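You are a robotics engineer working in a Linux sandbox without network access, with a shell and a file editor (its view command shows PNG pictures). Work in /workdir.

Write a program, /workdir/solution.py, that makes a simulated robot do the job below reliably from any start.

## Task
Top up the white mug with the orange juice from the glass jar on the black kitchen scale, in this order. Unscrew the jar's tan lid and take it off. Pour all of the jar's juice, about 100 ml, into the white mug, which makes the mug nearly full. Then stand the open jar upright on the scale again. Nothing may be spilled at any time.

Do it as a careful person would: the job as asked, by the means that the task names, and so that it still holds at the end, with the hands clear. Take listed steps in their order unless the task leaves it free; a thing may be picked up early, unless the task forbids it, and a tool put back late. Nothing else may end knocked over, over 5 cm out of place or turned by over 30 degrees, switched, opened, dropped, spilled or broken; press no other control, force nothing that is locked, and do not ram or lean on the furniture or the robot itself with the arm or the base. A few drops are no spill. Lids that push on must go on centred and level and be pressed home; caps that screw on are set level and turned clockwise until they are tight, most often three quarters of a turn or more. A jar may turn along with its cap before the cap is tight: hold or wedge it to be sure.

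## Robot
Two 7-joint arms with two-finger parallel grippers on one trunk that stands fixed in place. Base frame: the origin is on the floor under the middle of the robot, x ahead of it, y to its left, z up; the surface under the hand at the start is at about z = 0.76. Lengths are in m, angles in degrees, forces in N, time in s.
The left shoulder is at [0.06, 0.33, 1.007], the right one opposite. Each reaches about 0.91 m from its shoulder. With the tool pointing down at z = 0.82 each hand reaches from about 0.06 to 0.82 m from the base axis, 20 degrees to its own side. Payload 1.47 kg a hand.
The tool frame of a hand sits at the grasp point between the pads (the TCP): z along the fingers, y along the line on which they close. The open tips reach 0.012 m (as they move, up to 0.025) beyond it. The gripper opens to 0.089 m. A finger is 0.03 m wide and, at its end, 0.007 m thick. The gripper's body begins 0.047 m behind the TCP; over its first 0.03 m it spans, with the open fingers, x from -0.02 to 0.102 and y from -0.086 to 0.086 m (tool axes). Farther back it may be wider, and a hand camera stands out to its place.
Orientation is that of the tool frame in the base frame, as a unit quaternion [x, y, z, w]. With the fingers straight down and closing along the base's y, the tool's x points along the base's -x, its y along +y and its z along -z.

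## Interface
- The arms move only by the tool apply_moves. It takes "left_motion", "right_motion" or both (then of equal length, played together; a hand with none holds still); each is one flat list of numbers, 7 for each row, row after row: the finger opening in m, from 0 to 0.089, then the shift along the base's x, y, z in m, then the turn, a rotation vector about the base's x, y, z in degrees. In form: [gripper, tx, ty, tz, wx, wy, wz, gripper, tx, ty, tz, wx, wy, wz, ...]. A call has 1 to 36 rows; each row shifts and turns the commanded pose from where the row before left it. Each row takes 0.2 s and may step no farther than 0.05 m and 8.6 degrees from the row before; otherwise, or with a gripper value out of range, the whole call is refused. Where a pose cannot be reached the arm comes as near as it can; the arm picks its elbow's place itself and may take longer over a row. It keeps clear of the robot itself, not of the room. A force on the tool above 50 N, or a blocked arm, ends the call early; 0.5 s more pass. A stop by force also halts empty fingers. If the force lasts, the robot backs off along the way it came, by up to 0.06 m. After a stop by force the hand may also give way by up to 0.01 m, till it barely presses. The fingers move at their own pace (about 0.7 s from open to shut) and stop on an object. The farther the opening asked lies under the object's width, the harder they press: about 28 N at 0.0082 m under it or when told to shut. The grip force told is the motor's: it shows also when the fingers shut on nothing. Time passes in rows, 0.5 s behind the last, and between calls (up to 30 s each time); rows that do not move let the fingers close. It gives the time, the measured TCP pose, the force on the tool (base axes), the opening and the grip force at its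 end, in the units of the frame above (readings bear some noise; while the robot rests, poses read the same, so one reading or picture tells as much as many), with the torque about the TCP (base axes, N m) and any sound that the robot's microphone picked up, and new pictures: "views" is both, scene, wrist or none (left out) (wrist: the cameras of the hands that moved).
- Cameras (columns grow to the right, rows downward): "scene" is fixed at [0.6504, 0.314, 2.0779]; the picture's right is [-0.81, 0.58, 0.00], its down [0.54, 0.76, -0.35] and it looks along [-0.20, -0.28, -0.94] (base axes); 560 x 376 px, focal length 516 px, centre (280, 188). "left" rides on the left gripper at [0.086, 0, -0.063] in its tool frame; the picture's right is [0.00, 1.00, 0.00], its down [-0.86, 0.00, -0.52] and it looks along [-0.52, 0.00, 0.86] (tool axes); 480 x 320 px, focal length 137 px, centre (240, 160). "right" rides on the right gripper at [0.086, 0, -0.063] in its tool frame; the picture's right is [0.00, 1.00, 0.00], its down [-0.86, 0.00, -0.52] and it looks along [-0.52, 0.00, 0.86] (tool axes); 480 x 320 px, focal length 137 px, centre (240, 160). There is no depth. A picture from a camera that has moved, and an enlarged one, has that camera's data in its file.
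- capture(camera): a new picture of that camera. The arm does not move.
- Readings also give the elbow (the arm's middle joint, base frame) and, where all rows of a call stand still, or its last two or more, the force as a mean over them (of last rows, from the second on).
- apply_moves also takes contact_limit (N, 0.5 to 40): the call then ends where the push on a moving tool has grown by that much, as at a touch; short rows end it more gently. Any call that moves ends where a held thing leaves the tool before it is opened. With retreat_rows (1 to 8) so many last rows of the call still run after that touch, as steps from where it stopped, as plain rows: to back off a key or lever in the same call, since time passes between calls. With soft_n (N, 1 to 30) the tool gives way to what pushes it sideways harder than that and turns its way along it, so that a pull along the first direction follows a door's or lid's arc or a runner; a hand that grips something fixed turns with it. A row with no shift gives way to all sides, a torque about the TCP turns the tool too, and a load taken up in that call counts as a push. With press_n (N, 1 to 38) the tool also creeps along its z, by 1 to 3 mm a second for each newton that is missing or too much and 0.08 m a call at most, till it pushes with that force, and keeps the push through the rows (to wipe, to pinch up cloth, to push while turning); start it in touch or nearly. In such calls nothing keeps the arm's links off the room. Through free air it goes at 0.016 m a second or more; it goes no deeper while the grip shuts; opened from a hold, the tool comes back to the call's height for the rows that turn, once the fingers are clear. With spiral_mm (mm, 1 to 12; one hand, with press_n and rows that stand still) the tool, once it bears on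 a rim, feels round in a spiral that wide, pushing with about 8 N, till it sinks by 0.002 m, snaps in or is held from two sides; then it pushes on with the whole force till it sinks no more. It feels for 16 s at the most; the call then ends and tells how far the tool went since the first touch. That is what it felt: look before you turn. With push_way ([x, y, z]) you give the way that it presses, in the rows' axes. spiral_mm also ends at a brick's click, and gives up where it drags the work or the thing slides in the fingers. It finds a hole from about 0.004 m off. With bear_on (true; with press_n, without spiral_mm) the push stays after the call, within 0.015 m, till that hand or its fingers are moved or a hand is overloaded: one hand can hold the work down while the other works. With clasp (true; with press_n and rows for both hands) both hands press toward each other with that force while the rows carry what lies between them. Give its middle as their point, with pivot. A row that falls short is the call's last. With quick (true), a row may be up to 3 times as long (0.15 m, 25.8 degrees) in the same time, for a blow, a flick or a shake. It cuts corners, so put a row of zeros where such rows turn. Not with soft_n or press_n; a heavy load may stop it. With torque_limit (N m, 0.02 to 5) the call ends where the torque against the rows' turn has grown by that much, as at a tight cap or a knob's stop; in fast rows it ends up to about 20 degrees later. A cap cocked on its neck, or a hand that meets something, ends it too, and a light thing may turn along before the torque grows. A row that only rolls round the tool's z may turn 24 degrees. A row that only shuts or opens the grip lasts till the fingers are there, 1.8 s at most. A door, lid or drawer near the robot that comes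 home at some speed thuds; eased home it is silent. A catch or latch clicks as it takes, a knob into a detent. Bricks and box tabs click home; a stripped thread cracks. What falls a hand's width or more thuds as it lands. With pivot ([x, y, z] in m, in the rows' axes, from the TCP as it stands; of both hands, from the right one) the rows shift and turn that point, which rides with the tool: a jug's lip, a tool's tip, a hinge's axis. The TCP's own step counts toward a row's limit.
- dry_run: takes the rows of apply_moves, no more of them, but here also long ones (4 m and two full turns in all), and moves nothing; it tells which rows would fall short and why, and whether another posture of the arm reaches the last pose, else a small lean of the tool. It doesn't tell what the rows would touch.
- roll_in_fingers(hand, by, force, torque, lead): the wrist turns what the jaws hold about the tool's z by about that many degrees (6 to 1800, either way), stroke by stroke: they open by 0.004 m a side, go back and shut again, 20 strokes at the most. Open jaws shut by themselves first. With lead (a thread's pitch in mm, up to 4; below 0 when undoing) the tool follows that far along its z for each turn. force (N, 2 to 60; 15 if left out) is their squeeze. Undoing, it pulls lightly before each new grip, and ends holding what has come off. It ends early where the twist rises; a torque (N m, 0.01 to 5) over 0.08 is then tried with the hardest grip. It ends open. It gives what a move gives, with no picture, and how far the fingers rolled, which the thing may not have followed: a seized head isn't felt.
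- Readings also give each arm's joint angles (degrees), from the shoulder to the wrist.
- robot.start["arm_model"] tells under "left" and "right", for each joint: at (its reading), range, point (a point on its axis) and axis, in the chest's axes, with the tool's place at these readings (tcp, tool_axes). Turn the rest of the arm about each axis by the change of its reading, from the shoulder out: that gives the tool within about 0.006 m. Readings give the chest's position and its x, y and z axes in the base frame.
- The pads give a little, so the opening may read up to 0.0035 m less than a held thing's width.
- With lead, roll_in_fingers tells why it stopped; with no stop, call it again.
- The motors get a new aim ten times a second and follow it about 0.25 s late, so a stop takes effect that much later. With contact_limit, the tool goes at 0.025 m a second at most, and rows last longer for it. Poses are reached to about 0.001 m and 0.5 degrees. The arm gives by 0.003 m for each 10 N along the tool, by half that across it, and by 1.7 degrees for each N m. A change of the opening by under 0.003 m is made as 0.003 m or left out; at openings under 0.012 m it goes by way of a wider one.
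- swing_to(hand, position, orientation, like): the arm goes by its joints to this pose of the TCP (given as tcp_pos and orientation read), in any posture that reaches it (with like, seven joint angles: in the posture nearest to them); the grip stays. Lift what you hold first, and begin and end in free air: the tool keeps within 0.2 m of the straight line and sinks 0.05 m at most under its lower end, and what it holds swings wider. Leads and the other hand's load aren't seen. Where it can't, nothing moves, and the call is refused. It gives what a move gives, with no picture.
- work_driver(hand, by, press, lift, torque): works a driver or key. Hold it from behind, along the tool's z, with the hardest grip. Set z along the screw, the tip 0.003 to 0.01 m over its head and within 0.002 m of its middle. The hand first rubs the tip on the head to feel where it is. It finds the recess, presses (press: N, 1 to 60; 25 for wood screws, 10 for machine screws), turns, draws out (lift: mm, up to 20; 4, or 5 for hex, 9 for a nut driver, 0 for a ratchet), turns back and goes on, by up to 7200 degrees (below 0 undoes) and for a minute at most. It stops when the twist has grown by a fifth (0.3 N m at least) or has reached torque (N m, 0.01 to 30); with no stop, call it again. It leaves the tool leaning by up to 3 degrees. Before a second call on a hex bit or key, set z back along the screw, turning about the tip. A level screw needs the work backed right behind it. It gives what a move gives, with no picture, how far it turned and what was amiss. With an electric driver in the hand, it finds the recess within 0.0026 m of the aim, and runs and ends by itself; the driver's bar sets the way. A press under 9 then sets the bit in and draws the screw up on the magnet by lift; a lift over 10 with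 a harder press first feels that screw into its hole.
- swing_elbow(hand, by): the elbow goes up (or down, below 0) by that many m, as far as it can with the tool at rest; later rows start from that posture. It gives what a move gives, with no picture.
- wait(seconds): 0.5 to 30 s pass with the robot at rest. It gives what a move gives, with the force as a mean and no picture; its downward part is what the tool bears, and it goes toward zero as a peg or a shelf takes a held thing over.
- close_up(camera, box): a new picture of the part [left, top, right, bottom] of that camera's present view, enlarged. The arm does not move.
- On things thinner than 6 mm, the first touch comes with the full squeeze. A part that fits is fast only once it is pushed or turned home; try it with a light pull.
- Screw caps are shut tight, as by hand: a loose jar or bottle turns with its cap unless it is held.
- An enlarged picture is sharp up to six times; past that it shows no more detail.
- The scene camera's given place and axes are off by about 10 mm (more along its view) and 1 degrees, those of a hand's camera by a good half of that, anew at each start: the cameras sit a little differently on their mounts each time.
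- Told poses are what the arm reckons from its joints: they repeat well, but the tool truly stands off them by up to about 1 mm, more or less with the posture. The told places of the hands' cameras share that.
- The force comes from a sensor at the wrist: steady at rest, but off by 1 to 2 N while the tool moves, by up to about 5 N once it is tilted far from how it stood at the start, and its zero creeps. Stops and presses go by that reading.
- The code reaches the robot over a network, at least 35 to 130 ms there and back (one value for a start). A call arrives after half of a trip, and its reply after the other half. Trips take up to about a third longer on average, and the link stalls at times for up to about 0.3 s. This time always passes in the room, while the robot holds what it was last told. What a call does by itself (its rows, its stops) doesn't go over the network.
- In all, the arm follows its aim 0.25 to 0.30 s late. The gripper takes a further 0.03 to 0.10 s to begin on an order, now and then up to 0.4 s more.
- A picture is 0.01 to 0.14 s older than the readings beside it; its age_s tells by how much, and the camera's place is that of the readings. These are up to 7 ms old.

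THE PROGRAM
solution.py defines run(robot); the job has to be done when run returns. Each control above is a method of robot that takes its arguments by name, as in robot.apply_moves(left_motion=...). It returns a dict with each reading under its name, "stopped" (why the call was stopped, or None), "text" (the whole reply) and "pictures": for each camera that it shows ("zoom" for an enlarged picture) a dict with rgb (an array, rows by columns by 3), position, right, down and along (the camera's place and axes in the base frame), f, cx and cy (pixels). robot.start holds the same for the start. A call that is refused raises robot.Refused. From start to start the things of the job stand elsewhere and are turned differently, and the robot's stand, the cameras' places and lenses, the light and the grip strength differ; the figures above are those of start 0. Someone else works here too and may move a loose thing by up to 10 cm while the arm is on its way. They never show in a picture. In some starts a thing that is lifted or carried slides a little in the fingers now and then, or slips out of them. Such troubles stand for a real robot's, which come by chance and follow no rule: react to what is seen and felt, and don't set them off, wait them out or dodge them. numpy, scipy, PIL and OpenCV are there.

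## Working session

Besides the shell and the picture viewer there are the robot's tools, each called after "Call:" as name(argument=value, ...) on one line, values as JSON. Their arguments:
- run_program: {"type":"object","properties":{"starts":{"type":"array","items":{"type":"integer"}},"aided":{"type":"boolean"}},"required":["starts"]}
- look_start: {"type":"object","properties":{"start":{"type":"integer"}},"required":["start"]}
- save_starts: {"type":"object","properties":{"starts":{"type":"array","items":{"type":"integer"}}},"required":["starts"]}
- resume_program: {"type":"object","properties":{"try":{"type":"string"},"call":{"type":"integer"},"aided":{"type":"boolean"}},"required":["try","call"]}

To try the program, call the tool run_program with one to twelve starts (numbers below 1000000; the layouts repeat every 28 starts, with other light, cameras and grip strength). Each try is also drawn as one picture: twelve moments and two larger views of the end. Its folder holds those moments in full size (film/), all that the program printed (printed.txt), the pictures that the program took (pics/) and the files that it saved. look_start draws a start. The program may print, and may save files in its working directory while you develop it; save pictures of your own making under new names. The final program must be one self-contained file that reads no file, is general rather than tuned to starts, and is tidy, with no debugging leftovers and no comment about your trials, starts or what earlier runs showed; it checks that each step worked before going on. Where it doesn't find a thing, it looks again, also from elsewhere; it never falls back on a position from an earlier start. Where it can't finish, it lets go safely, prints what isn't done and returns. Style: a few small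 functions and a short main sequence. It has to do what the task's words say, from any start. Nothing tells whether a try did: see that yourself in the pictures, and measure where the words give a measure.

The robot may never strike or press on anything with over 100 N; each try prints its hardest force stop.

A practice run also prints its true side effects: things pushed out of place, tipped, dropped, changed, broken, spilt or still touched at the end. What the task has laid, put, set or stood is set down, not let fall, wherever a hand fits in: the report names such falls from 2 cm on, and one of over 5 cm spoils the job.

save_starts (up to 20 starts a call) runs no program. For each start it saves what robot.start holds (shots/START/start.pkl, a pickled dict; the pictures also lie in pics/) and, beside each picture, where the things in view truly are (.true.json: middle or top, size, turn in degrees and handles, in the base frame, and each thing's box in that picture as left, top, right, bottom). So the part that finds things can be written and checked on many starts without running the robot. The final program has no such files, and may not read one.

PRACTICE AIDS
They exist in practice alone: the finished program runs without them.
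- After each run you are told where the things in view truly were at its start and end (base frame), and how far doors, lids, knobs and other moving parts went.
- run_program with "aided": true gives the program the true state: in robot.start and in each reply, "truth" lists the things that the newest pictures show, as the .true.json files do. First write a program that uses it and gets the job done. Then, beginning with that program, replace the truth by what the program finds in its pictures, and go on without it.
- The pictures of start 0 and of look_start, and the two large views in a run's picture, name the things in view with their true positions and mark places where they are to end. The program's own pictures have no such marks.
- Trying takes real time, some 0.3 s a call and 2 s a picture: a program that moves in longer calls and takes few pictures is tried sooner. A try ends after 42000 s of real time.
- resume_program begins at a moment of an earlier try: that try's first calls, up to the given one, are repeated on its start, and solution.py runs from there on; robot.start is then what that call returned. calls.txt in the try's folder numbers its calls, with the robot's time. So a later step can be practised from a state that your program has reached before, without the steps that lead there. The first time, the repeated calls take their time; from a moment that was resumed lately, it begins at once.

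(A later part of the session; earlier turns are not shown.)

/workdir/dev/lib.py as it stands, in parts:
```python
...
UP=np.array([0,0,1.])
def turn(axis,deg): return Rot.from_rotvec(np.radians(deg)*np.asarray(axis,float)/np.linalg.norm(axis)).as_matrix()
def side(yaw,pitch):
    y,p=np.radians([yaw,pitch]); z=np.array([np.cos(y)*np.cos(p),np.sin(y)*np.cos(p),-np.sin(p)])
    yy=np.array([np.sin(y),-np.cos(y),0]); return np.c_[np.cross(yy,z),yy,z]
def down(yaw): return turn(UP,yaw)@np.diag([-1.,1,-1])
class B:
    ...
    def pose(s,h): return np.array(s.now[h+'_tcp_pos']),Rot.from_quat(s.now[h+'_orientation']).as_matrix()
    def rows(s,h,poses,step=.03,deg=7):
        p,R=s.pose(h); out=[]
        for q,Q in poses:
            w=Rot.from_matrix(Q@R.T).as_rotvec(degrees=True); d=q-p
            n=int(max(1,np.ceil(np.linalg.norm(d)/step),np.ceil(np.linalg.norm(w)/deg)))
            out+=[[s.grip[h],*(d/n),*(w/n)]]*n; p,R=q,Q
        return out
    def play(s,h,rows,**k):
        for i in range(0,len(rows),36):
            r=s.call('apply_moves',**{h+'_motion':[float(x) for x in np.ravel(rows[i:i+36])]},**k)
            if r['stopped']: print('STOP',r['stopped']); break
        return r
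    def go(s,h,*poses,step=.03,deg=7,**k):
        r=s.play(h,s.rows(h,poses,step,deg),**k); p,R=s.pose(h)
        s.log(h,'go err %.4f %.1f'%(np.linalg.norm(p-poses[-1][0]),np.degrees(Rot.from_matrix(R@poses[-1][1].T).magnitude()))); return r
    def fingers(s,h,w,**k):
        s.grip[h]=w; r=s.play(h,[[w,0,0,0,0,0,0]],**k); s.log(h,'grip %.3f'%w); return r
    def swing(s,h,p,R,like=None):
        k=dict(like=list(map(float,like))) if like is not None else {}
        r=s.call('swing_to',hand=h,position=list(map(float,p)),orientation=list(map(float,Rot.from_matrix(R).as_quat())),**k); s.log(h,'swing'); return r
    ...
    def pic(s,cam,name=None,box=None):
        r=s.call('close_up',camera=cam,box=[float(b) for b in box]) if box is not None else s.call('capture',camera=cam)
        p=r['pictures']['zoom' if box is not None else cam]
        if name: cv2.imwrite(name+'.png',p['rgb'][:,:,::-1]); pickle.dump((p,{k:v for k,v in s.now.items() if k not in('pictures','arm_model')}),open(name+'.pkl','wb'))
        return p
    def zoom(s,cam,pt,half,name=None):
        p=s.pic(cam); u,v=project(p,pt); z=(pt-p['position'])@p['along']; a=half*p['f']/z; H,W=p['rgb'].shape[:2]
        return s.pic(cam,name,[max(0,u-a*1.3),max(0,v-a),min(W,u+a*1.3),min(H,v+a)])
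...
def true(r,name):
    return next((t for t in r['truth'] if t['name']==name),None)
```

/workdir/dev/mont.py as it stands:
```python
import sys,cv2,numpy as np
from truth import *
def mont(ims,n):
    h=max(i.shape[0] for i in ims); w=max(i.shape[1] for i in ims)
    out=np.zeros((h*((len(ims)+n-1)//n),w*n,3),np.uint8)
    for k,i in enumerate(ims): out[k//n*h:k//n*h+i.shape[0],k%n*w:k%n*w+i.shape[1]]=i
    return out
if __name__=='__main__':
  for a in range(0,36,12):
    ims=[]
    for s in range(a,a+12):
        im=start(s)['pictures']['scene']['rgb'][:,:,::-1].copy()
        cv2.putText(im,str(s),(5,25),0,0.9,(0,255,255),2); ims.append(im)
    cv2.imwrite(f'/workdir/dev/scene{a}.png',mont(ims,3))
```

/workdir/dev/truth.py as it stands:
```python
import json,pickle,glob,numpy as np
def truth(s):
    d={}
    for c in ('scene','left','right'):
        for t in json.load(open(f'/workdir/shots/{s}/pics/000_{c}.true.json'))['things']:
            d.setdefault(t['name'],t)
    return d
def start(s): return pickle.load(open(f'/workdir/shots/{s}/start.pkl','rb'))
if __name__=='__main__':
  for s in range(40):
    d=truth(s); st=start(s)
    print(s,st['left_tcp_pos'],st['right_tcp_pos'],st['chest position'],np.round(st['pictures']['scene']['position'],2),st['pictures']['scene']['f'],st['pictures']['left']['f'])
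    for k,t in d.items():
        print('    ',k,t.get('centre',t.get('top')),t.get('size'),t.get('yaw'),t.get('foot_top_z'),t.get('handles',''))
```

```bash
cd /workdir/dev; cat > geo.py <<'E'
from lib import *
import kin
def box(x,y,z,s=.004):
    g=[np.linspace(a,b,max(2,int(abs(b-a)/s)+1)) for a,b in (x,y,z)]
    return np.stack(np.meshgrid(*g),-1).reshape(-1,3)
def link(a,b,hx,r):
    out=[]
    for t in np.linspace(0,1,10):
        y,z=np.array(a)*(1-t)+np.array(b)*t; out.append(box((-hx,hx),(y-r,y+r),(z-r,z+r),.006))
    return np.vstack(out)
def hand(w=.07):
    h=w/2
    f=np.vstack([box((-.015,.015),(h,h+.008),(-.022,.020)),box((-.008,.008),(h,h+.014),(-.02,.012)),link((h+.008,-.02),(h+.014,-.03),.016,.006),link((h+.012,-.03),(h+.04,-.055),.009,.007),link((h+.04,-.055),(.05,-.085),.008,.007)])
    f=np.vstack([f,f*[1,-1,1]])
    body=np.vstack([box((-.021-k*.0018,.021+k*.0018),(-.048,.048),(-.05-k*.01,-.05-k*.01-.001),.008) for k in range(10)])
    a=np.linspace(0,6.28,24); fl=np.vstack([np.c_[.04*np.cos(a),.04*np.sin(a),0*a+z] for z in np.arange(-.28,-.14,.01)])
    return dict(finger=f,body=np.vstack([body,fl]),cam=box((.072,.108),(-.013,.013),(-.1,-.058)),pod=box((-.054,-.03),(-.017,.017),(-.121,-.083)))
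def jarpts():
    a=np.linspace(0,2*np.pi,48); return np.vstack([np.c_[.035*np.cos(a),.035*np.sin(a),0*a+z] for z in np.arange(-.074,.001,.002)])
H=hand(); JP=jarpts()
def pour(mug,yaw,psi,th,d,h,pitch=13,below=.028):
    """tool pose and jar pose; lip d short of mug centre, h over rim"""
    u=turn(UP,yaw+psi)@[1,0,0]; T=turn(np.cross(UP,u),th)
    lip=np.r_[mug[:2],.855+h]-d*u; mouth=lip-T@(.035*u)
    f=turn(UP,yaw)@[1,0,0]
    return mouth+T@(-below*UP-.003*f),T@side(yaw,pitch),mouth,T
def clear(P,mug=(0,0)):
    r=np.hypot(P[:,0]-mug[0],P[:,1]-mug[1]); z=P[:,2]
    body=np.hypot(np.maximum(r-.039,0),np.maximum(z-.855,0)); hd=np.hypot(np.maximum(r-.078,0),np.maximum(z-.847,0))
    return body.min(),hd.min()
if __name__=='__main__':
  for psi in (0,30,45,60,90):
    print('psi',psi)
    for th in (40,50,60,70,80,90,100,110,120,130):
        o=[]
        for d in (.022,.015):
            need={}
            for k in ('jar','finger','cam','body','pod'):
                for h in np.arange(0,.1,.001):
                    p,R,m,T=pour((0,0),0,psi,th,d,h)
                    if k=='jar': c=clear(JP@T.T+m)[0]
                    else: c=min(clear(H[k]@R.T+p))
                    if c>=.006: break
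                need[k]=int(round(h*1000))
            o.append(need)
        print('  ',th,o)
E
python geo.py
```

```text
psi 0
   40 [{'jar': 30, 'finger': 21, 'cam': 0, 'body': 0, 'pod': 0}, {'jar': 38, 'finger': 21, 'cam': 0, 'body': 0, 'pod': 0}]
   50 [{'jar': 23, 'finger': 12, 'cam': 0, 'body': 0, 'pod': 0}, {'jar': 28, 'finger': 12, 'cam': 0, 'body': 0, 'pod': 0}]
   60 [{'jar': 17, 'finger': 2, 'cam': 0, 'body': 0, 'pod': 0}, {'jar': 21, 'finger': 3, 'cam': 0, 'body': 0, 'pod': 0}]
   70 [{'jar': 13, 'finger': 0, 'cam': 0, 'body': 0, 'pod': 0}, {'jar': 16, 'finger': 0, 'cam': 0, 'body': 0, 'pod': 0}]
   80 [{'jar': 10, 'finger': 0, 'cam': 0, 'body': 0, 'pod': 0}, {'jar': 11, 'finger': 0, 'cam': 0, 'body': 0, 'pod': 0}]
   90 [{'jar': 6, 'finger': 0, 'cam': 0, 'body': 0, 'pod': 0}, {'jar': 6, 'finger': 0, 'cam': 0, 'body': 0, 'pod': 0}]
   100 [{'jar': 6, 'finger': 0, 'cam': 0, 'body': 0, 'pod': 0}, {'jar': 6, 'finger': 0, 'cam': 0, 'body': 0, 'pod': 0}]
   110 [{'jar': 6, 'finger': 0, 'cam': 0, 'body': 0, 'pod': 0}, {'jar': 6, 'finger': 0, 'cam': 0, 'body': 0, 'pod': 0}]
   120 [{'jar': 6, 'finger': 0, 'cam': 0, 'body': 0, 'pod': 0}, {'jar': 6, 'finger': 0, 'cam': 0, 'body': 0, 'pod': 0}]
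   130 [{'jar': 6, 'finger': 0, 'cam': 0, 'body': 0, 'pod': 0}, {'jar': 6, 'finger': 0, 'cam': 0, 'body': 0, 'pod': 0}]
psi 30
   40 [{'jar': 30, 'finger': 33, 'cam': 0, 'body': 0, 'pod': 0}, {'jar': 38, 'finger': 33, 'cam': 0, 'body': 0, 'pod': 0}]
   50 [{'jar': 23, 'finger': 27, 'cam': 0, 'body': 0, 'pod': 0}, {'jar': 28, 'finger': 27, 'cam': 0, 'body': 0, 'pod': 0}]
   60 [{'jar': 17, 'finger': 20, 'cam': 0, 'body': 0, 'pod': 0}, {'jar': 21, 'finger': 20, 'cam': 0, 'body': 0, 'pod': 0}]
   70 [{'jar': 13, 'finger': 13, 'cam': 0, 'body': 0, 'pod': 0}, {'jar': 16, 'finger': 16, 'cam': 0, 'body': 0, 'pod': 0}]
   80 [{'jar': 10, 'finger': 5, 'cam': 0, 'body': 0, 'pod': 0}, {'jar': 11, 'finger': 12, 'cam': 0, 'body': 0, 'pod': 0}]
   90 [{'jar': 6, 'finger': 2, 'cam': 0, 'body': 0, 'pod': 0}, {'jar': 6, 'finger': 9, 'cam': 0, 'body': 0, 'pod': 0}]
   100 [{'jar': 6, 'finger': 0, 'cam': 0, 'body': 0, 'pod': 0}, {'jar': 6, 'finger': 5, 'cam': 0, 'body': 0, 'pod': 0}]
   110 [{'jar': 6, 'finger': 0, 'cam': 0, 'body': 0, 'pod': 0}, {'jar': 6, 'finger': 2, 'cam': 0, 'body': 0, 'pod': 0}]
   120 [{'jar': 6, 'finger': 0, 'cam': 0, 'body': 0, 'pod': 0}, {'jar': 6, 'finger': 0, 'cam': 0, 'body': 0, 'pod': 0}]
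   130 [{'jar': 6, 'finger': 0, 'cam': 0, 'body': 0, 'pod': 0}, {'jar': 6, 'finger': 0, 'cam': 0, 'body': 0, 'pod': 0}]
psi 45
   40 [{'jar': 30, 'finger': 38, 'cam': 0, 'body': 0, 'pod': 0}, {'jar': 38, 'finger': 41, 'cam': 0, 'body': 0, 'pod': 0}]
   50 [{'jar': 23, 'finger': 32, 'cam': 0, 'body': 0, 'pod': 0}, {'jar': 28, 'finger': 33, 'cam': 0, 'body': 0, 'pod': 0}]
   60 [{'jar': 17, 'finger': 26, 'cam': 0, 'body': 0, 'pod': 0}, {'jar': 21, 'finger': 27, 'cam': 0, 'body': 0, 'pod': 0}]
   70 [{'jar': 13, 'finger': 21, 'cam': 0, 'body': 0, 'pod': 0}, {'jar': 16, 'finger': 23, 'cam': 0, 'body': 0, 'pod': 0}]
   80 [{'jar': 10, 'finger': 18, 'cam': 0, 'body': 0, 'pod': 0}, {'jar': 11, 'finger': 19, 'cam': 0, 'body': 0, 'pod': 0}]
   90 [{'jar': 6, 'finger': 14, 'cam': 0, 'body': 0, 'pod': 0}, {'jar': 6, 'finger': 16, 'cam': 0, 'body': 0, 'pod': 0}]
   100 [{'jar': 6, 'finger': 9, 'cam': 0, 'body': 0, 'pod': 0}, {'jar': 6, 'finger': 13, 'cam': 0, 'body': 0, 'pod': 0}]
   110 [{'jar': 6, 'finger': 5, 'cam': 0, 'body': 0, 'pod': 0}, {'jar': 6, 'finger': 9, 'cam': 0, 'body': 0, 'pod': 0}]
   120 [{'jar': 6, 'finger': 2, 'cam': 0, 'body': 0, 'pod': 0}, {'jar': 6, 'finger': 6, 'cam': 0, 'body': 0, 'pod': 0}]
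   130 [{'jar': 6, 'finger': 0, 'cam': 10, 'body': 0, 'pod': 0}, {'jar': 6, 'finger': 2, 'cam': 0, 'body': 0, 'pod': 0}]
psi 60
   40 [{'jar': 30, 'finger': 43, 'cam': 0, 'body': 0, 'pod': 0}, {'jar': 38, 'finger': 48, 'cam': 0, 'body': 0, 'pod': 0}]
   50 [{'jar': 23, 'finger': 36, 'cam': 0, 'body': 0, 'pod': 0}, {'jar': 28, 'finger': 40, 'cam': 0, 'body': 0, 'pod': 0}]
   60 [{'jar': 17, 'finger': 30, 'cam': 0, 'body': 0, 'pod': 0}, {'jar': 21, 'finger': 32, 'cam': 0, 'body': 0, 'pod': 0}]
   70 [{'jar': 13, 'finger': 25, 'cam': 0, 'body': 0, 'pod': 0}, {'jar': 16, 'finger': 27, 'cam': 0, 'body': 0, 'pod': 0}]
   80 [{'jar': 10, 'finger': 22, 'cam': 0, 'body': 0, 'pod': 0}, {'jar': 11, 'finger': 23, 'cam': 0, 'body': 0, 'pod': 0}]
   90 [{'jar': 6, 'finger': 19, 'cam': 0, 'body': 0, 'pod': 0}, {'jar': 6, 'finger': 19, 'cam': 0, 'body': 0, 'pod': 0}]
   100 [{'jar': 6, 'finger': 15, 'cam': 0, 'body': 0, 'pod': 0}, {'jar': 6, 'finger': 15, 'cam': 0, 'body': 0, 'pod': 0}]
   110 [{'jar': 6, 'finger': 10, 'cam': 0, 'body': 0, 'pod': 0}, {'jar': 6, 'finger': 12, 'cam': 0, 'body': 0, 'pod': 0}]
   120 [{'jar': 6, 'finger': 6, 'cam': 3, 'body': 0, 'pod': 0}, {'jar': 6, 'finger': 8, 'cam': 0, 'body': 0, 'pod': 0}]
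   130 [{'jar': 6, 'finger': 2, 'cam': 23, 'body': 0, 'pod': 0}, {'jar': 6, 'finger': 4, 'cam': 14, 'body': 0, 'pod': 0}]
psi 90
   40 [{'jar': 30, 'finger': 49, 'cam': 0, 'body': 35, 'pod': 0}, {'jar': 38, 'finger': 50, 'cam': 0, 'body': 35, 'pod': 0}]
   50 [{'jar': 22, 'finger': 51, 'cam': 0, 'body': 32, 'pod': 0}, {'jar': 28, 'finger': 51, 'cam': 0, 'body': 32, 'pod': 0}]
   60 [{'jar': 17, 'finger': 52, 'cam': 0, 'body': 28, 'pod': 0}, {'jar': 21, 'finger': 52, 'cam': 0, 'body': 28, 'pod': 0}]
   70 [{'jar': 13, 'finger': 52, 'cam': 0, 'body': 23, 'pod': 0}, {'jar': 16, 'finger': 52, 'cam': 0, 'body': 23, 'pod': 0}]
   80 [{'jar': 10, 'finger': 49, 'cam': 0, 'body': 17, 'pod': 0}, {'jar': 11, 'finger': 49, 'cam': 0, 'body': 18, 'pod': 0}]
   90 [{'jar': 6, 'finger': 45, 'cam': 0, 'body': 11, 'pod': 0}, {'jar': 6, 'finger': 45, 'cam': 0, 'body': 11, 'pod': 0}]
   100 [{'jar': 6, 'finger': 44, 'cam': 0, 'body': 14, 'pod': 0}, {'jar': 6, 'finger': 44, 'cam': 0, 'body': 14, 'pod': 0}]
   110 [{'jar': 6, 'finger': 41, 'cam': 9, 'body': 16, 'pod': 0}, {'jar': 6, 'finger': 41, 'cam': 6, 'body': 16, 'pod': 0}]
   120 [{'jar': 6, 'finger': 36, 'cam': 25, 'body': 18, 'pod': 0}, {'jar': 6, 'finger': 37, 'cam': 23, 'body': 18, 'pod': 0}]
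   130 [{'jar': 6, 'finger': 30, 'cam': 41, 'body': 19, 'pod': 0}, {'jar': 6, 'finger': 31, 'cam': 40, 'body': 19, 'pod': 0}]
```

```bash
cd /workdir/dev; cat > sweep.py <<'E'
from geo import *
from truth import truth
hs=lambda th:np.interp(th,[0,45,60,90,120],[.08,.04,.03,.018,.015])
for D in (.42,.5,.6,.68,.74,.8,.84):
  for psi in (30,45,60):
    o=[]
    for dy in (-50,-35,-20,-5,10):
        beta=20; mug=np.array([.06,-.33])+D*np.array([np.cos(np.radians(beta)),np.sin(np.radians(beta))])
        q=np.array([40,50,4,90,-140,45,150.]); ok=True; marg=999; zmin=9; j6=999
        for th in range(0,121,10):
            p,R,m,T=pour(mug,beta+dy,psi,th,.02,hs(th))
            q,e=kin.ik('right',p,R,q)
            if e>1e-3: ok=False;break
            mm=np.minimum(q-kin.LIM[:,0],kin.LIM[:,1]-q); marg=min(marg,mm[[0,1,2,4,5,6]].min()); j6=min(j6,q[5]); zmin=min(zmin,q[3])
        o.append('%3d/%3d/%3d'%(marg,j6,zmin) if ok else 'fail@%3d   '%th)
    print(D,psi,o)
E
python sweep.py
```

```text
0.42 30 [' 21/ 59/  9', ' 20/ 48/  9', ' 16/ 25/  9', 'fail@  0   ', 'fail@  0   ']
0.42 45 [' 21/ 64/  9', ' 20/ 52/  9', ' 15/ 30/  9', 'fail@  0   ', 'fail@  0   ']
0.42 60 [' 21/ 69/  9', ' 19/ 55/  9', ' 13/ 36/  9', 'fail@  0   ', 'fail@  0   ']
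0.5 30 [' 24/ 56/  9', ' 20/ 43/  9', ' 12/ 26/  9', 'fail@  0   ', 'fail@  0   ']
0.5 45 [' 23/ 61/  9', ' 19/ 47/  9', ' 11/ 31/  9', 'fail@  0   ', 'fail@  0   ']
0.5 60 [' 23/ 66/  9', ' 18/ 52/  9', '  9/ 38/  9', 'fail@  0   ', 'fail@  0   ']
0.6 30 ['fail@110   ', 'fail@110   ', 'fail@120   ', 'fail@  0   ', 'fail@  0   ']
0.6 45 ['fail@110   ', ' 22/ 44/  9', ' 11/ 28/  9', 'fail@  0   ', 'fail@  0   ']
0.6 60 [' 28/ 64/  9', ' 21/ 49/  9', ' 10/ 35/  9', 'fail@  0   ', 'fail@  0   ']
0.68 30 ['fail@ 90   ', 'fail@ 90   ', 'fail@100   ', 'fail@ 80   ', 'fail@  0   ']
0.68 45 ['fail@ 90   ', 'fail@100   ', 'fail@120   ', 'fail@  0   ', '  0/ 15/  9']
0.68 60 ['fail@110   ', ' 25/ 46/  9', ' 12/ 30/  9', 'fail@  0   ', '  0/ 20/  9']
0.74 30 ['fail@ 70   ', 'fail@ 80   ', 'fail@ 90   ', 'fail@ 60   ', 'fail@110   ']
0.74 45 ['fail@ 80   ', 'fail@ 90   ', 'fail@100   ', 'fail@  0   ', '  0/  7/  9']
0.74 60 ['fail@ 90   ', 'fail@110   ', ' 15/ 26/  9', 'fail@  0   ', '  0/ 15/  9']
0.8 30 ['fail@ 60   ', 'fail@ 70   ', 'fail@ 80   ', 'fail@ 50   ', 'fail@ 50   ']
0.8 45 ['fail@ 60   ', 'fail@ 70   ', 'fail@ 90   ', 'fail@ 50   ', 'fail@ 60   ']
0.8 60 ['fail@ 70   ', 'fail@ 90   ', 'fail@110   ', 'fail@  0   ', '  0/  0/  9']
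0.84 30 ['fail@ 40   ', 'fail@ 60   ', 'fail@ 70   ', 'fail@ 40   ', 'fail@ 40   ']
0.84 45 ['fail@ 50   ', 'fail@ 60   ', 'fail@ 80   ', 'fail@ 40   ', 'fail@ 40   ']
0.84 60 ['fail@ 50   ', 'fail@ 70   ', 'fail@ 90   ', 'fail@ 50   ', 'fail@ 60   ']
```

```bash
cd /workdir/dev; cat > sweep.py <<'E'
from geo import *
hs=lambda th:np.interp(th,[0,45,60,90,120],[.08,.04,.03,.018,.015])
for psi in (45,60):
  for D in (.42,.5,.6,.68,.74,.8,.84):
    o=[]
    for dy,k in ((-25,0),(-25,.2),(-25,.35),(-25,.5),(-25,.65),(-20,.5)):
        beta=20; mug=np.array([.06,-.33])+D*np.array([np.cos(np.radians(beta)),np.sin(np.radians(beta))])
        q=np.array([40,50,4,90,-140,45,150.]); ok=True; marg=999; zmin=999; j6=999
        for th in range(0,116,5):
            p,R,m,T=pour(mug,beta+dy+k*th,psi,th,.02,hs(th))
            q,e=kin.ik('right',p,R,q)
            if e>1e-3: ok=False;break
            mm=np.minimum(q-kin.LIM[:,0],kin.LIM[:,1]-q); marg=min(marg,mm[[0,1,2,4,5,6]].min()); j6=min(j6,q[5]); zmin=min(zmin,q[3])
        o.append('%3d/%3d/%3d'%(marg,j6,zmin) if ok else 'fail@%3d   '%th)
    print(D,psi,o)
E
python sweep.py; cd ..; cat > dev/e5.py <<'E'
def pour(mug,yaw,psi,th,d,h,pitch=13,below=.028):
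    u=turn(UP,yaw+psi)@[1,0,0]; T=turn(np.cross(UP,u),th)
    lip=np.r_[mug[:2],.855+h]-d*u; mouth=lip-T@(.035*u)
    f=turn(UP,yaw)@[1,0,0]
    return mouth+T@(-below*UP-.003*f),T@side(yaw,pitch)
def extra(r): return [(k,v) for k,v in r.items() if not k.startswith(('left','right','text','chest','truth','pictures','clock','stopped'))]
def run(robot):
    b=B(robot)
    mug=np.array([.603,-.149]); beta=18
    p,R=b.pose('left'); b.go('left',(p+.06*UP,R),(p+[-.05,.2,.08],R))
    b.pic('right','open')
    b.zoom('scene',np.array([.678,.1,.82]),.07,'open_s')
    p,R=b.pose('right'); b.go('right',(p+.13*UP,R),step=.015)
    hs=lambda th:np.interp(th,[0,45,60,90,120],[.10,.04,.03,.018,.015])
    P=lambda th:pour(mug,beta-25+.3*th,45,th,.02,hs(th))
    b.go('right',P(0),step=.02,deg=4)
    b.pic('right','over')
    b.go('right',*[P(t) for t in range(5,41,5)],deg=4)
    for th in range(45,121,5):
        r=b.play('right',b.rows('right',[P(th)],.01,1.5)+[[0]*7]*2)
        print(th,r['right_mean force'],r['right_torque'],np.round(r['right_joint angles']),extra(r))
        b.pic('right','r%03d'%th)
        b.pic('scene','s%03d'%th,[250,220,420,376])
    b.go('right',*[P(t) for t in range(115,-1,-5)],deg=5)
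    b.pic('right','rend'); b.pic('scene','send',[250,220,420,376])
E
cat dev/lib.py dev/e5.py > solution.py; tail -1 runs/010_start22/calls.txt
```

```text
0.42 45 [' 17/ 38/117', ' 17/ 28/134', ' 17/ 19/145', ' 17/  6/154', ' 17/-10/147', ' 15/-21/141']
0.5 45 [' 14/ 37/ 98', ' 14/ 28/118', ' 14/ 21/130', ' 14/ 13/139', ' 14/  4/141', ' 11/  7/141']
0.6 45 [' 15/ 33/ 67', ' 15/ 26/ 95', ' 15/ 19/110', ' 15/ 10/119', ' 15/ -1/121', ' 11/  4/121']
0.68 45 ['fail@110   ', ' 18/ 23/ 71', ' 18/ 15/ 90', ' 18/  5/101', ' 18/-31/ 76', ' 13/-40/ 67']
0.74 45 ['fail@ 95   ', ' 21/ 21/ 36', ' 21/ 14/ 70', ' 21/  4/ 85', ' 21/-48/ 38', 'fail@ 85   ']
0.8 45 ['fail@ 80   ', 'fail@ 95   ', ' 27/ 15/ 35', ' 27/  7/ 64', ' 27/ -3/ 72', 'fail@ 55   ']
0.84 45 ['fail@ 70   ', 'fail@ 80   ', 'fail@ 95   ', ' 33/ 11/ 40', ' 33/  3/ 54', ' 26/  0/ 47']
0.42 60 [' 16/ 43/133', ' 16/ 35/150', ' 16/ 26/159', ' 16/ 19/159', 'fail@115   ', ' 13/ 16/157']
0.5 60 [' 13/ 43/118', ' 13/ 36/136', ' 13/ 29/145', ' 13/ 22/145', '  1/ 16/141', '  9/ 18/143']
0.6 60 [' 14/ 39/ 96', ' 14/ 32/116', ' 14/ 25/125', ' 14/ 17/124', '  0/ 10/119', ' 10/ 13/122']
0.68 60 [' 17/ 35/ 72', ' 17/ 28/ 98', ' 17/ 20/107', ' 17/  8/104', '  0/  3/ 97', ' 12/  1/ 98']
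0.74 60 [' 21/ 32/ 42', ' 21/ 25/ 81', ' 21/ 16/ 92', ' 21/ -1/ 88', '  0/ -4/ 78', ' 11/ -8/ 77']
0.8 60 ['fail@100   ', ' 27/ 23/ 58', ' 27/ 15/ 74', ' 27/  3/ 74', '  5/-18/ 50', ' 21/-24/ 45']
0.84 60 ['fail@ 85   ', ' 32/ 23/ 20', ' 32/ 16/ 58', ' 32/  8/ 62', ' 32/ -4/ 45', ' 26/ -8/ 58']
34 41.9 s capture
```

Call:
resume_program(try="010_start22", call=34, aided=true)

```text
start 22: the program ran to its end; ended at 99 s after 60 calls; force stops 0; side effects: mug tipped; spilled 288 ml or g; mug was pushed out of place; jar is still touched; jar/cap is still touched; something was spilt; picture: runs/011_start22/film.png
truly, at the start (base frame, m): frosted glass jar middle [0.678, 0.1, 0.815], turned -90.0 degrees; mug middle [0.603, -0.149, 0.807], turned -175.0 degrees; kitchen scale pan top [0.678, 0.1, 0.778], turned -90.0 degrees; lid middle [0.678, 0.1, 0.855], turned -90.0 degrees; kitchen scale tare button middle [0.574, 0.045, 0.779], slid to -0.0 (shut 0.0, open 0.002)
truly, at the end (base frame, m): frosted glass jar middle [0.555, -0.182, 0.89], turned -111.0 degrees; mug middle [0.598, -0.161, 0.791], turned 146.0 degrees; kitchen scale pan top [0.678, 0.1, 0.778], turned -90.0 degrees; lid middle [0.629, 0.299, 0.946], turned -90.0 degrees; kitchen scale tare button middle [0.574, 0.045, 0.779], slid to -0.0 (shut 0.0, open 0.002); kitchen scale middle [0.66, 0.1, 0.769], turned -90.0 degrees; test box switch middle [0.809, -0.25, 0.812], turned to -12.0 degrees (shut -12.0, open 12.0); front test outlet middle [0.817, -0.317, 0.801], slid to -0.0 (shut 0.0, open 0.0); intake card middle [0.82, 0.47, 0.76], turned -87.0 degrees; cross screwdriver middle [0.8, -0.03, 0.775], turned -96.0 degrees; hook bin middle [0.92, 0.225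, 0.822], turned -90.0 degrees; rear test outlet middle [0.871, -0.317, 0.801], slid to -0.0 (shut 0.0, open 0.0); steel washer middle [0.88, -0.13, 0.761], turned -33.0 degrees; marker pen middle [0.88, 0.1, 0.769], turned -10.0 degrees; steel nut middle [0.9, -0.06, 0.764], turned -59.0 degrees; rubber stamp middle [0.97, 0.49, 0.799], turned -90.0 degrees
truly, parts that move: kitchen scale tare button slides from 0 (shut) to 2 (open) mm: -0 at the start, -0 to -0 on the way, -0 at the end; test box switch turns from -12 (shut) to 12 (open) degrees: -12 at the start, -12 to -12 on the way, -12 at the end; front test outlet slides from 0 (shut) to 0 (open) mm: -0 at the start, -0 to -0 on the way, -0 at the end; rear test outlet slides from 0 (shut) to 0 (open) mm: -0 at the start, -0 to -0 on the way, -0 at the end; black test button slides from 0 (shut) to 2 (open) mm: -0 at the start, -0 to -0 on the way, -0 at the end; red reset button slides from 0 (shut) to 2 (open) mm: -0 at the start, -0 to -0 on the way, -0 at the end
44.5 l go err 0.0008 0.1 [0.6288, 0.2997, 0.9704] F [0.0, 0.0, -0.3] T [0.01, 0.01, 0.0] w 0.0699 28.2 q [28, 22, -30, 92, 11, 70, 16]
47.2 r go err 0.0009 0.2 [0.675, 0.0981, 0.9536] F [0.9, 0.9, -3.5] T [-0.05, 0.06, -0.11] w 0.0688 26.9 q [25, 34, 15, 96, -144, 33, 144]
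51.1 r go err 0.0086 1.7 [0.5588, -0.18, 0.9349] F [0.8, 2.7, 8.6] T [0.43, -0.09, -0.11] w 0.0684 25.5 q [17, 1, 11, 146, -135, 52, 158]
55.0 r go err 0.0052 1.2 [0.5563, -0.1995, 0.8996] F [-1.2, 0.4, 3.4] T [0.22, 0.05, -0.04] w 0.0681 27.8 q [12, 1, 6, 138, -107, 24, 91]
45 [-1.23, 0.38, 3.77] [0.23, 0.04, -0.01] [ 12.   2.   6. 137. -99.  23.  81.] []
50 [-1.99, 0.61, 5.45] [0.33, 0.11, 0.04] [ 12.   2.   6. 137. -93.  24.  70.] []
55 [-2.66, 0.5, 7.69] [0.4, -0.03, 0.01] [ 13.   2.   6. 136. -85.  26.  58.] []
60 [-2.59, 0.65, 11.18] [0.45, 0.15, -0.01] [ 13.   3.   7. 134. -80.  29.  50.] []
65 [-4.07, 0.5, 15.31] [0.52, 0.26, 0.04] [ 13.   4.   8. 133. -74.  32.  40.] []
70 [-2.44, -1.35, 16.89] [0.43, 0.24, 0.01] [ 14.   5.   9. 131. -71.  36.  35.] []
75 [-0.99, -1.96, 18.96] [0.38, 0.25, -0.04] [ 15.   6.   9. 129. -69.  40.  28.] []
80 [-1.59, -2.22, 20.71] [0.33, 0.32, -0.01] [ 16.   8.  10. 127. -66.  44.  23.] []
85 [-2.79, -2.22, 21.41] [0.25, 0.44, -0.05] [ 16.   9.  11. 124. -65.  48.  18.] []
90 [-3.32, -3.82, 21.0] [0.06, 0.51, -0.04] [ 18.  12.  11. 122. -66.  52.  14.] []
95 [1.08, -0.04, -2.39] [0.09, 0.04, -0.09] [ 19.  14.  12. 120. -67.  56.  13.] []
100 [1.11, -0.12, -2.39] [0.08, 0.06, -0.1] [ 20.  15.  12. 117. -66.  60.   7.] []
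105 [1.17, -0.17, -2.35] [0.09, 0.08, -0.12] [ 22.  17.  12. 115. -67.  64.   4.] []
110 [1.22, -0.1, -2.43] [0.08, 0.07, -0.13] [ 23.  19.  13. 113. -68.  68.   1.] []
115 [1.16, -0.14, -2.43] [0.08, 0.06, -0.13] [ 24.  22.  13. 112. -70.  72.  -2.] []
120 [1.24, -0.12, -2.42] [0.06, 0.06, -0.14] [ 26.  24.  12. 110. -71.  75.  -5.] []
98.8 r go err 0.0010 0.5 [0.5559, -0.1819, 0.927] F [1.3, 0.6, -2.6] T [-0.03, 0.02, -0.13] w 0.0681 27.3 q [18, 1, 11, 147, -134, 52, 156]
```

```bash
cd /workdir/dev; python -c "
import cv2,glob
from mont import mont
d='../runs/011_start22/'
ims=[cv2.imread(d+n+'.png') for n in ['open','over','r045','r070','rend','open_s','s045','s070','s090']]
ims=[cv2.resize(i,None,fx=320/i.shape[0],fy=320/i.shape[0]) for i in ims]
cv2.imwrite('z.png',mont(ims,3))"; grep -v capture ../runs/011_start22/calls.txt | sed -n 22,30p
```

```text
35 44.5 s apply_moves
38 44.8 s close_up
39 47.2 s apply_moves
40 51.1 s apply_moves
42 55.0 s apply_moves
43 56.6 s apply_moves
45 56.8 s close_up
46 58.6 s apply_moves
48 58.9 s close_up
```

View /workdir/dev/z.png

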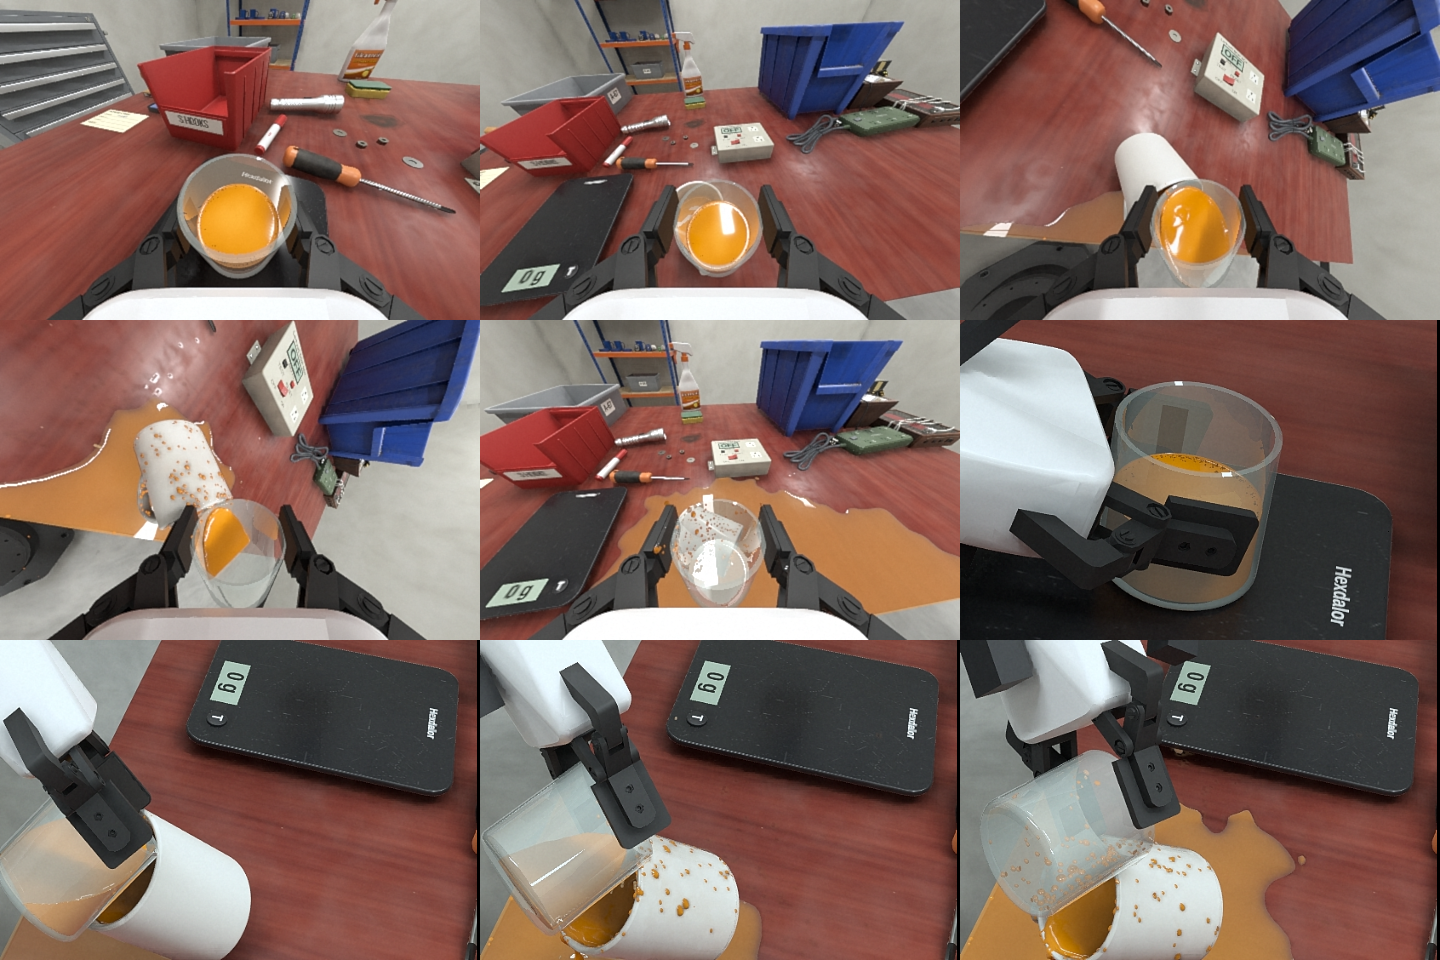

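```bash
cd /workdir; cat > dev/e6.py <<'E'
def extra(r): return [(k,v) for k,v in r.items() if not k.startswith(('left','right','text','chest','truth','pictures','clock','stopped'))]
def st(b,r):
    p,R=b.pose('right'); j=true(r,'frosted glass jar')
    print(r['clock'],p,np.round(np.array(j['centre'])-p,3) if j else None,j and j['tilt'],r['right_wrist_force'],r['right_torque'],r['right_width'],r['right_gripper_force'],r['stopped'],extra(r))
def run(robot):
    b=B(robot); b.log=lambda *a:None
    for i in range(6):
        r=b.play('right',[[0,0,0,.012,0,0,0]]*2,views='wrist'); st(b,r)
    for i in range(8):
        r=b.play('right',[[0,-.007,-.012,0,0,0,0]]*2,views='wrist'); st(b,r)
    for i in range(6):
        r=b.play('right',[[0,0,0,0,0,0,0]]*10,views='wrist'); st(b,r)
    for i in range(8):
        r=b.play('right',[[0,.007,.012,0,0,0,0]]*2,views='wrist'); st(b,r)
E
cat dev/lib.py dev/e6.py > solution.py
```

```text
(no output)
```

Call:
resume_program(try="011_start22", call=38, aided=true)

```text
start 22: the program ran to its end; ended at 84 s after 28 calls; force stops 0; side effects: jar is still touched; jar/cap is still touched; picture: runs/012_start22/film.png
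truly, at the start (base frame, m): frosted glass jar middle [0.678, 0.1, 0.815], turned -90.0 degrees; mug middle [0.603, -0.149, 0.807], turned -175.0 degrees; kitchen scale pan top [0.678, 0.1, 0.778], turned -90.0 degrees; lid middle [0.678, 0.1, 0.855], turned -90.0 degrees; kitchen scale tare button middle [0.574, 0.045, 0.779], slid to -0.0 (shut 0.0, open 0.002)
truly, at the end (base frame, m): frosted glass jar middle [0.679, 0.1, 0.934], turned -85.0 degrees; mug middle [0.603, -0.149, 0.807], turned -175.0 degrees; kitchen scale pan top [0.678, 0.1, 0.778], turned -90.0 degrees; lid middle [0.629, 0.299, 0.946], turned -85.0 degrees; kitchen scale middle [0.66, 0.1, 0.769], turned -90.0 degrees; kitchen scale tare button middle [0.574, 0.045, 0.779], slid to -0.0 (shut 0.0, open 0.002); cross screwdriver middle [0.8, -0.03, 0.775], turned -96.0 degrees; marker pen middle [0.88, 0.1, 0.769], turned -10.0 degrees; hook bin middle [0.92, 0.225, 0.822], turned -90.0 degrees; intake card middle [0.82, 0.47, 0.76], turned -87.0 degrees; steel nut middle [0.9, -0.06, 0.764], turned -59.0 degrees; steel washer middle [0.935, -0.03, 0.761], turned -81.0 degrees; steel washer middle [0.88, -0.13, 0.761], turned -33.0 degrees; ink pad middle [0.95, 0.37, 0.768], turned -90.0 degrees; steel nut middle [0.925, -0.1, 0.764], turned -33.0 degrees; flashlight middle [1.01, 0.05, 0.782], turned -78.0 degrees
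truly, parts that move: kitchen scale tare button slides from 0 (shut) to 2 (open) mm: -0 at the start, -0 to -0 on the way, -0 at the end; black test button slides from 0 (shut) to 2 (open) mm: -0 at the start, -0 to -0 on the way, -0 at the end; test box switch turns from -12 (shut) to 12 (open) degrees: -12 at the start, -12 to -12 on the way, -12 at the end; red reset button slides from 0 (shut) to 2 (open) mm: -0 at the start, -0 to -0 on the way, -0 at the end; front test outlet slides from 0 (shut) to 0 (open) mm: -0 at the start, -0 to -0 on the way, -0 at the end; rear test outlet slides from 0 (shut) to 0 (open) mm: -0 at the start, -0 to -0 on the way, -0 at the end
2] 0.0688 27.0 None []
52.1 [0.6612 0.0752 0.9682] [ 0.004  0.001 -0.034] 1 [1.0, 1.1, -3.3] [-0.05, 0.06, -0.13] 0.0688 26.9 None []
53.1 [0.6471 0.0512 0.9682] [ 0.004  0.001 -0.034] 1 [0.8, 1.0, -3.4] [-0.05, 0.06, -0.13] 0.0688 26.4 None []
54.2 [0.6331 0.0269 0.9684] [ 0.004  0.001 -0.034] 1 [0.9, 1.1, -3.3] [-0.07, 0.06, -0.14] 0.0688 26.5 None []
55.3 [0.6193 0.0027 0.9678] [ 0.005  0.001 -0.035] 1 [1.0, 1.0, -3.4] [-0.05, 0.06, -0.11] 0.0688 26.6 None []
56.4 [ 0.6054 -0.0209  0.9682] [ 0.005  0.001 -0.034] 1 [1.1, 1.2, -3.1] [-0.08, 0.1, -0.14] 0.0688 26.8 None []
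57.4 [ 0.5909 -0.045   0.9676] [ 0.004  0.001 -0.035] 1 [0.8, 0.9, -3.2] [-0.05, 0.07, -0.11] 0.0688 26.7 None []
58.4 [ 0.5766 -0.0695  0.9679] [ 0.004  0.002 -0.035] 1 [0.9, 1.0, -3.4] [-0.05, 0.06, -0.12] 0.0688 26.5 None []
59.5 [ 0.563  -0.0937  0.9675] [ 0.004  0.001 -0.034] 1 [1.0, 1.0, -3.4] [-0.06, 0.07, -0.12] 0.0688 26.5 None []
62.1 [ 0.5631 -0.0933  0.9678] [ 0.004  0.001 -0.035] 1 [0.9, 1.1, -3.4] [-0.06, 0.07, -0.12] 0.0688 26.9 None []
64.7 [ 0.5631 -0.0933  0.9678] [ 0.004  0.001 -0.035] 1 [0.9, 1.1, -3.4] [-0.06, 0.07, -0.13] 0.0688 26.4 None []
67.3 [ 0.5631 -0.0933  0.9678] [ 0.004  0.001 -0.035] 1 [0.8, 1.0, -3.4] [-0.05, 0.06, -0.13] 0.0688 26.8 None []
70.0 [ 0.5631 -0.0933  0.9678] [ 0.004  0.001 -0.035] 1 [0.8, 1.0, -3.4] [-0.05, 0.06, -0.13] 0.0688 26.1 None []
72.6 [ 0.5631 -0.0933  0.9678] [ 0.004  0.001 -0.035] 1 [0.8, 1.0, -3.5] [-0.06, 0.06, -0.12] 0.0688 26.9 None []
75.2 [ 0.5631 -0.0933  0.9678] [ 0.004  0.001 -0.035] 1 [0.9, 1.1, -3.4] [-0.06, 0.06, -0.13] 0.0688 26.4 None []
76.2 [ 0.5765 -0.0688  0.9679] [ 0.004  0.001 -0.035] 0 [1.0, 0.9, -3.4] [-0.05, 0.06, -0.11] 0.0688 27.4 None []
77.3 [ 0.5906 -0.045   0.9679] [ 0.004  0.001 -0.035] 1 [0.9, 0.9, -3.3] [-0.05, 0.07, -0.1] 0.0688 26.7 None []
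78.4 [ 0.6052 -0.021   0.9688] [ 0.005  0.001 -0.035] 1 [0.8, 0.8, -3.6] [-0.04, 0.02, -0.1] 0.0688 26.7 None []
79.4 [0.6189 0.0035 0.9682] [ 0.004  0.002 -0.035] 1 [0.7, 0.8, -3.3] [-0.05, 0.07, -0.11] 0.0684 25.9 None []
80.5 [0.6327 0.0273 0.9678] [ 0.004  0.001 -0.035] 1 [0.9, 0.8, -3.4] [-0.05, 0.05, -0.09] 0.0684 26.2 None []
81.6 [0.6467 0.0513 0.9682] [ 0.004  0.001 -0.035] 1 [0.8, 0.9, -3.3] [-0.04, 0.07, -0.12] 0.0684 25.6 None []
82.6 [0.6605 0.0751 0.9675] [ 0.004  0.001 -0.034] 1 [1.0, 0.9, -3.6] [-0.04, 0.02, -0.09] 0.0684 25.3 None []
83.6 [0.6749 0.0985 0.9683] [ 0.004  0.002 -0.035] 1 [0.5, 0.8, -3.4] [-0.04, 0.04, -0.1] 0.0684 25.4 None []
```

```bash
cd /workdir; head -8 runs/012_start22/printed.txt
```

```text
45.8 [0.6744 0.0989 0.849 ] [ 0.005  0.001 -0.034] 0 [0.5, 0.7, 0.5] [-0.04, 0.13, -0.1] 0.0692 24.7 None []
47.0 [0.6745 0.0988 0.8722] [ 0.005  0.001 -0.034] 0 [0.9, 1.0, -3.2] [-0.06, 0.08, -0.12] 0.0692 27.7 None []
48.0 [0.6748 0.0985 0.896 ] [ 0.004  0.002 -0.034] 0 [1.0, 1.0, -3.3] [-0.05, 0.07, -0.12] 0.0692 27.8 None []
49.0 [0.675  0.0988 0.92  ] [ 0.005  0.001 -0.034] 0 [1.2, 0.9, -3.4] [-0.04, 0.05, -0.11] 0.0692 27.8 None []
50.1 [0.6746 0.0988 0.9444] [ 0.004  0.001 -0.034] 0 [0.9, 1.1, -3.3] [-0.06, 0.07, -0.14] 0.0692 27.9 None []
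51.1 [0.675  0.0984 0.9676] [ 0.004  0.002 -0.035] 1 [0.9, 1.0, -3.4] [-0.05, 0.05, -0.12] 0.0688 27.0 None []
52.1 [0.6612 0.0752 0.9682] [ 0.004  0.001 -0.034] 1 [1.0, 1.1, -3.3] [-0.05, 0.06, -0.13] 0.0688 26.9 None []
53.1 [0.6471 0.0512 0.9682] [ 0.004  0.001 -0.034] 1 [0.8, 1.0, -3.4] [-0.05, 0.06, -0.13] 0.0688 26.4 None []
```

```bash
cd /workdir; cat > dev/e7.py <<'E'
def extra(r): return [(k,v) for k,v in r.items() if not k.startswith(('left','right','text','chest','truth','pictures','clock','stopped'))]
def st(b,r):
    p,R=b.pose('right'); j=true(r,'frosted glass jar')
    return '%.3f:%s/%s/%.1f%s'%(p[2],j and int(round(1000*(j['centre'][2]-p[2]))),j and j['tilt'],r['right_wrist_force'][2],(r['stopped'] or '')+str(extra(r) or ''))
def run(robot):
    b=B(robot); b.log=lambda *a:None
    jar=np.array(true(robot.start,'frosted glass jar')['centre']); mug=np.array(true(robot.start,'mug')['centre'])
    yaw=np.degrees(np.arctan2(jar[1]+.33,jar[0]-.06))-25
    b.go('left',(np.array([.42,.45,1.12]),down(0)),step=.05,deg=8.5)
    R=side(yaw,13); f=side(yaw,0)[:,2]; g=np.r_[jar[:2],.824]-.003*f
    r=b.swing('right',g-.10*f+.12*UP,R,[50,55,0,90,-140,55,160])
    b.go('right',(g-.08*f+.015*UP,R))
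    b.go('right',(g,R),step=.015)
    r=b.fingers('right',0.0,views='wrist'); o=[st(b,r)]
    for dz in [.005]*6+[.02]*4:
        r=b.play('right',[[0,0,0,dz/2,0,0,0]]*2,views='wrist'); o.append(st(b,r))
    for i in range(6):
        r=b.play('right',[[0,0,.01*(-1)**(i//3+1),0,0,0,0]]*5,views='wrist'); o.append(st(b,r))
    print(b.now['right_gripper_force'],' '.join(o))
E
cat dev/lib.py dev/e7.py > solution.py
```

```text
(no output)
```

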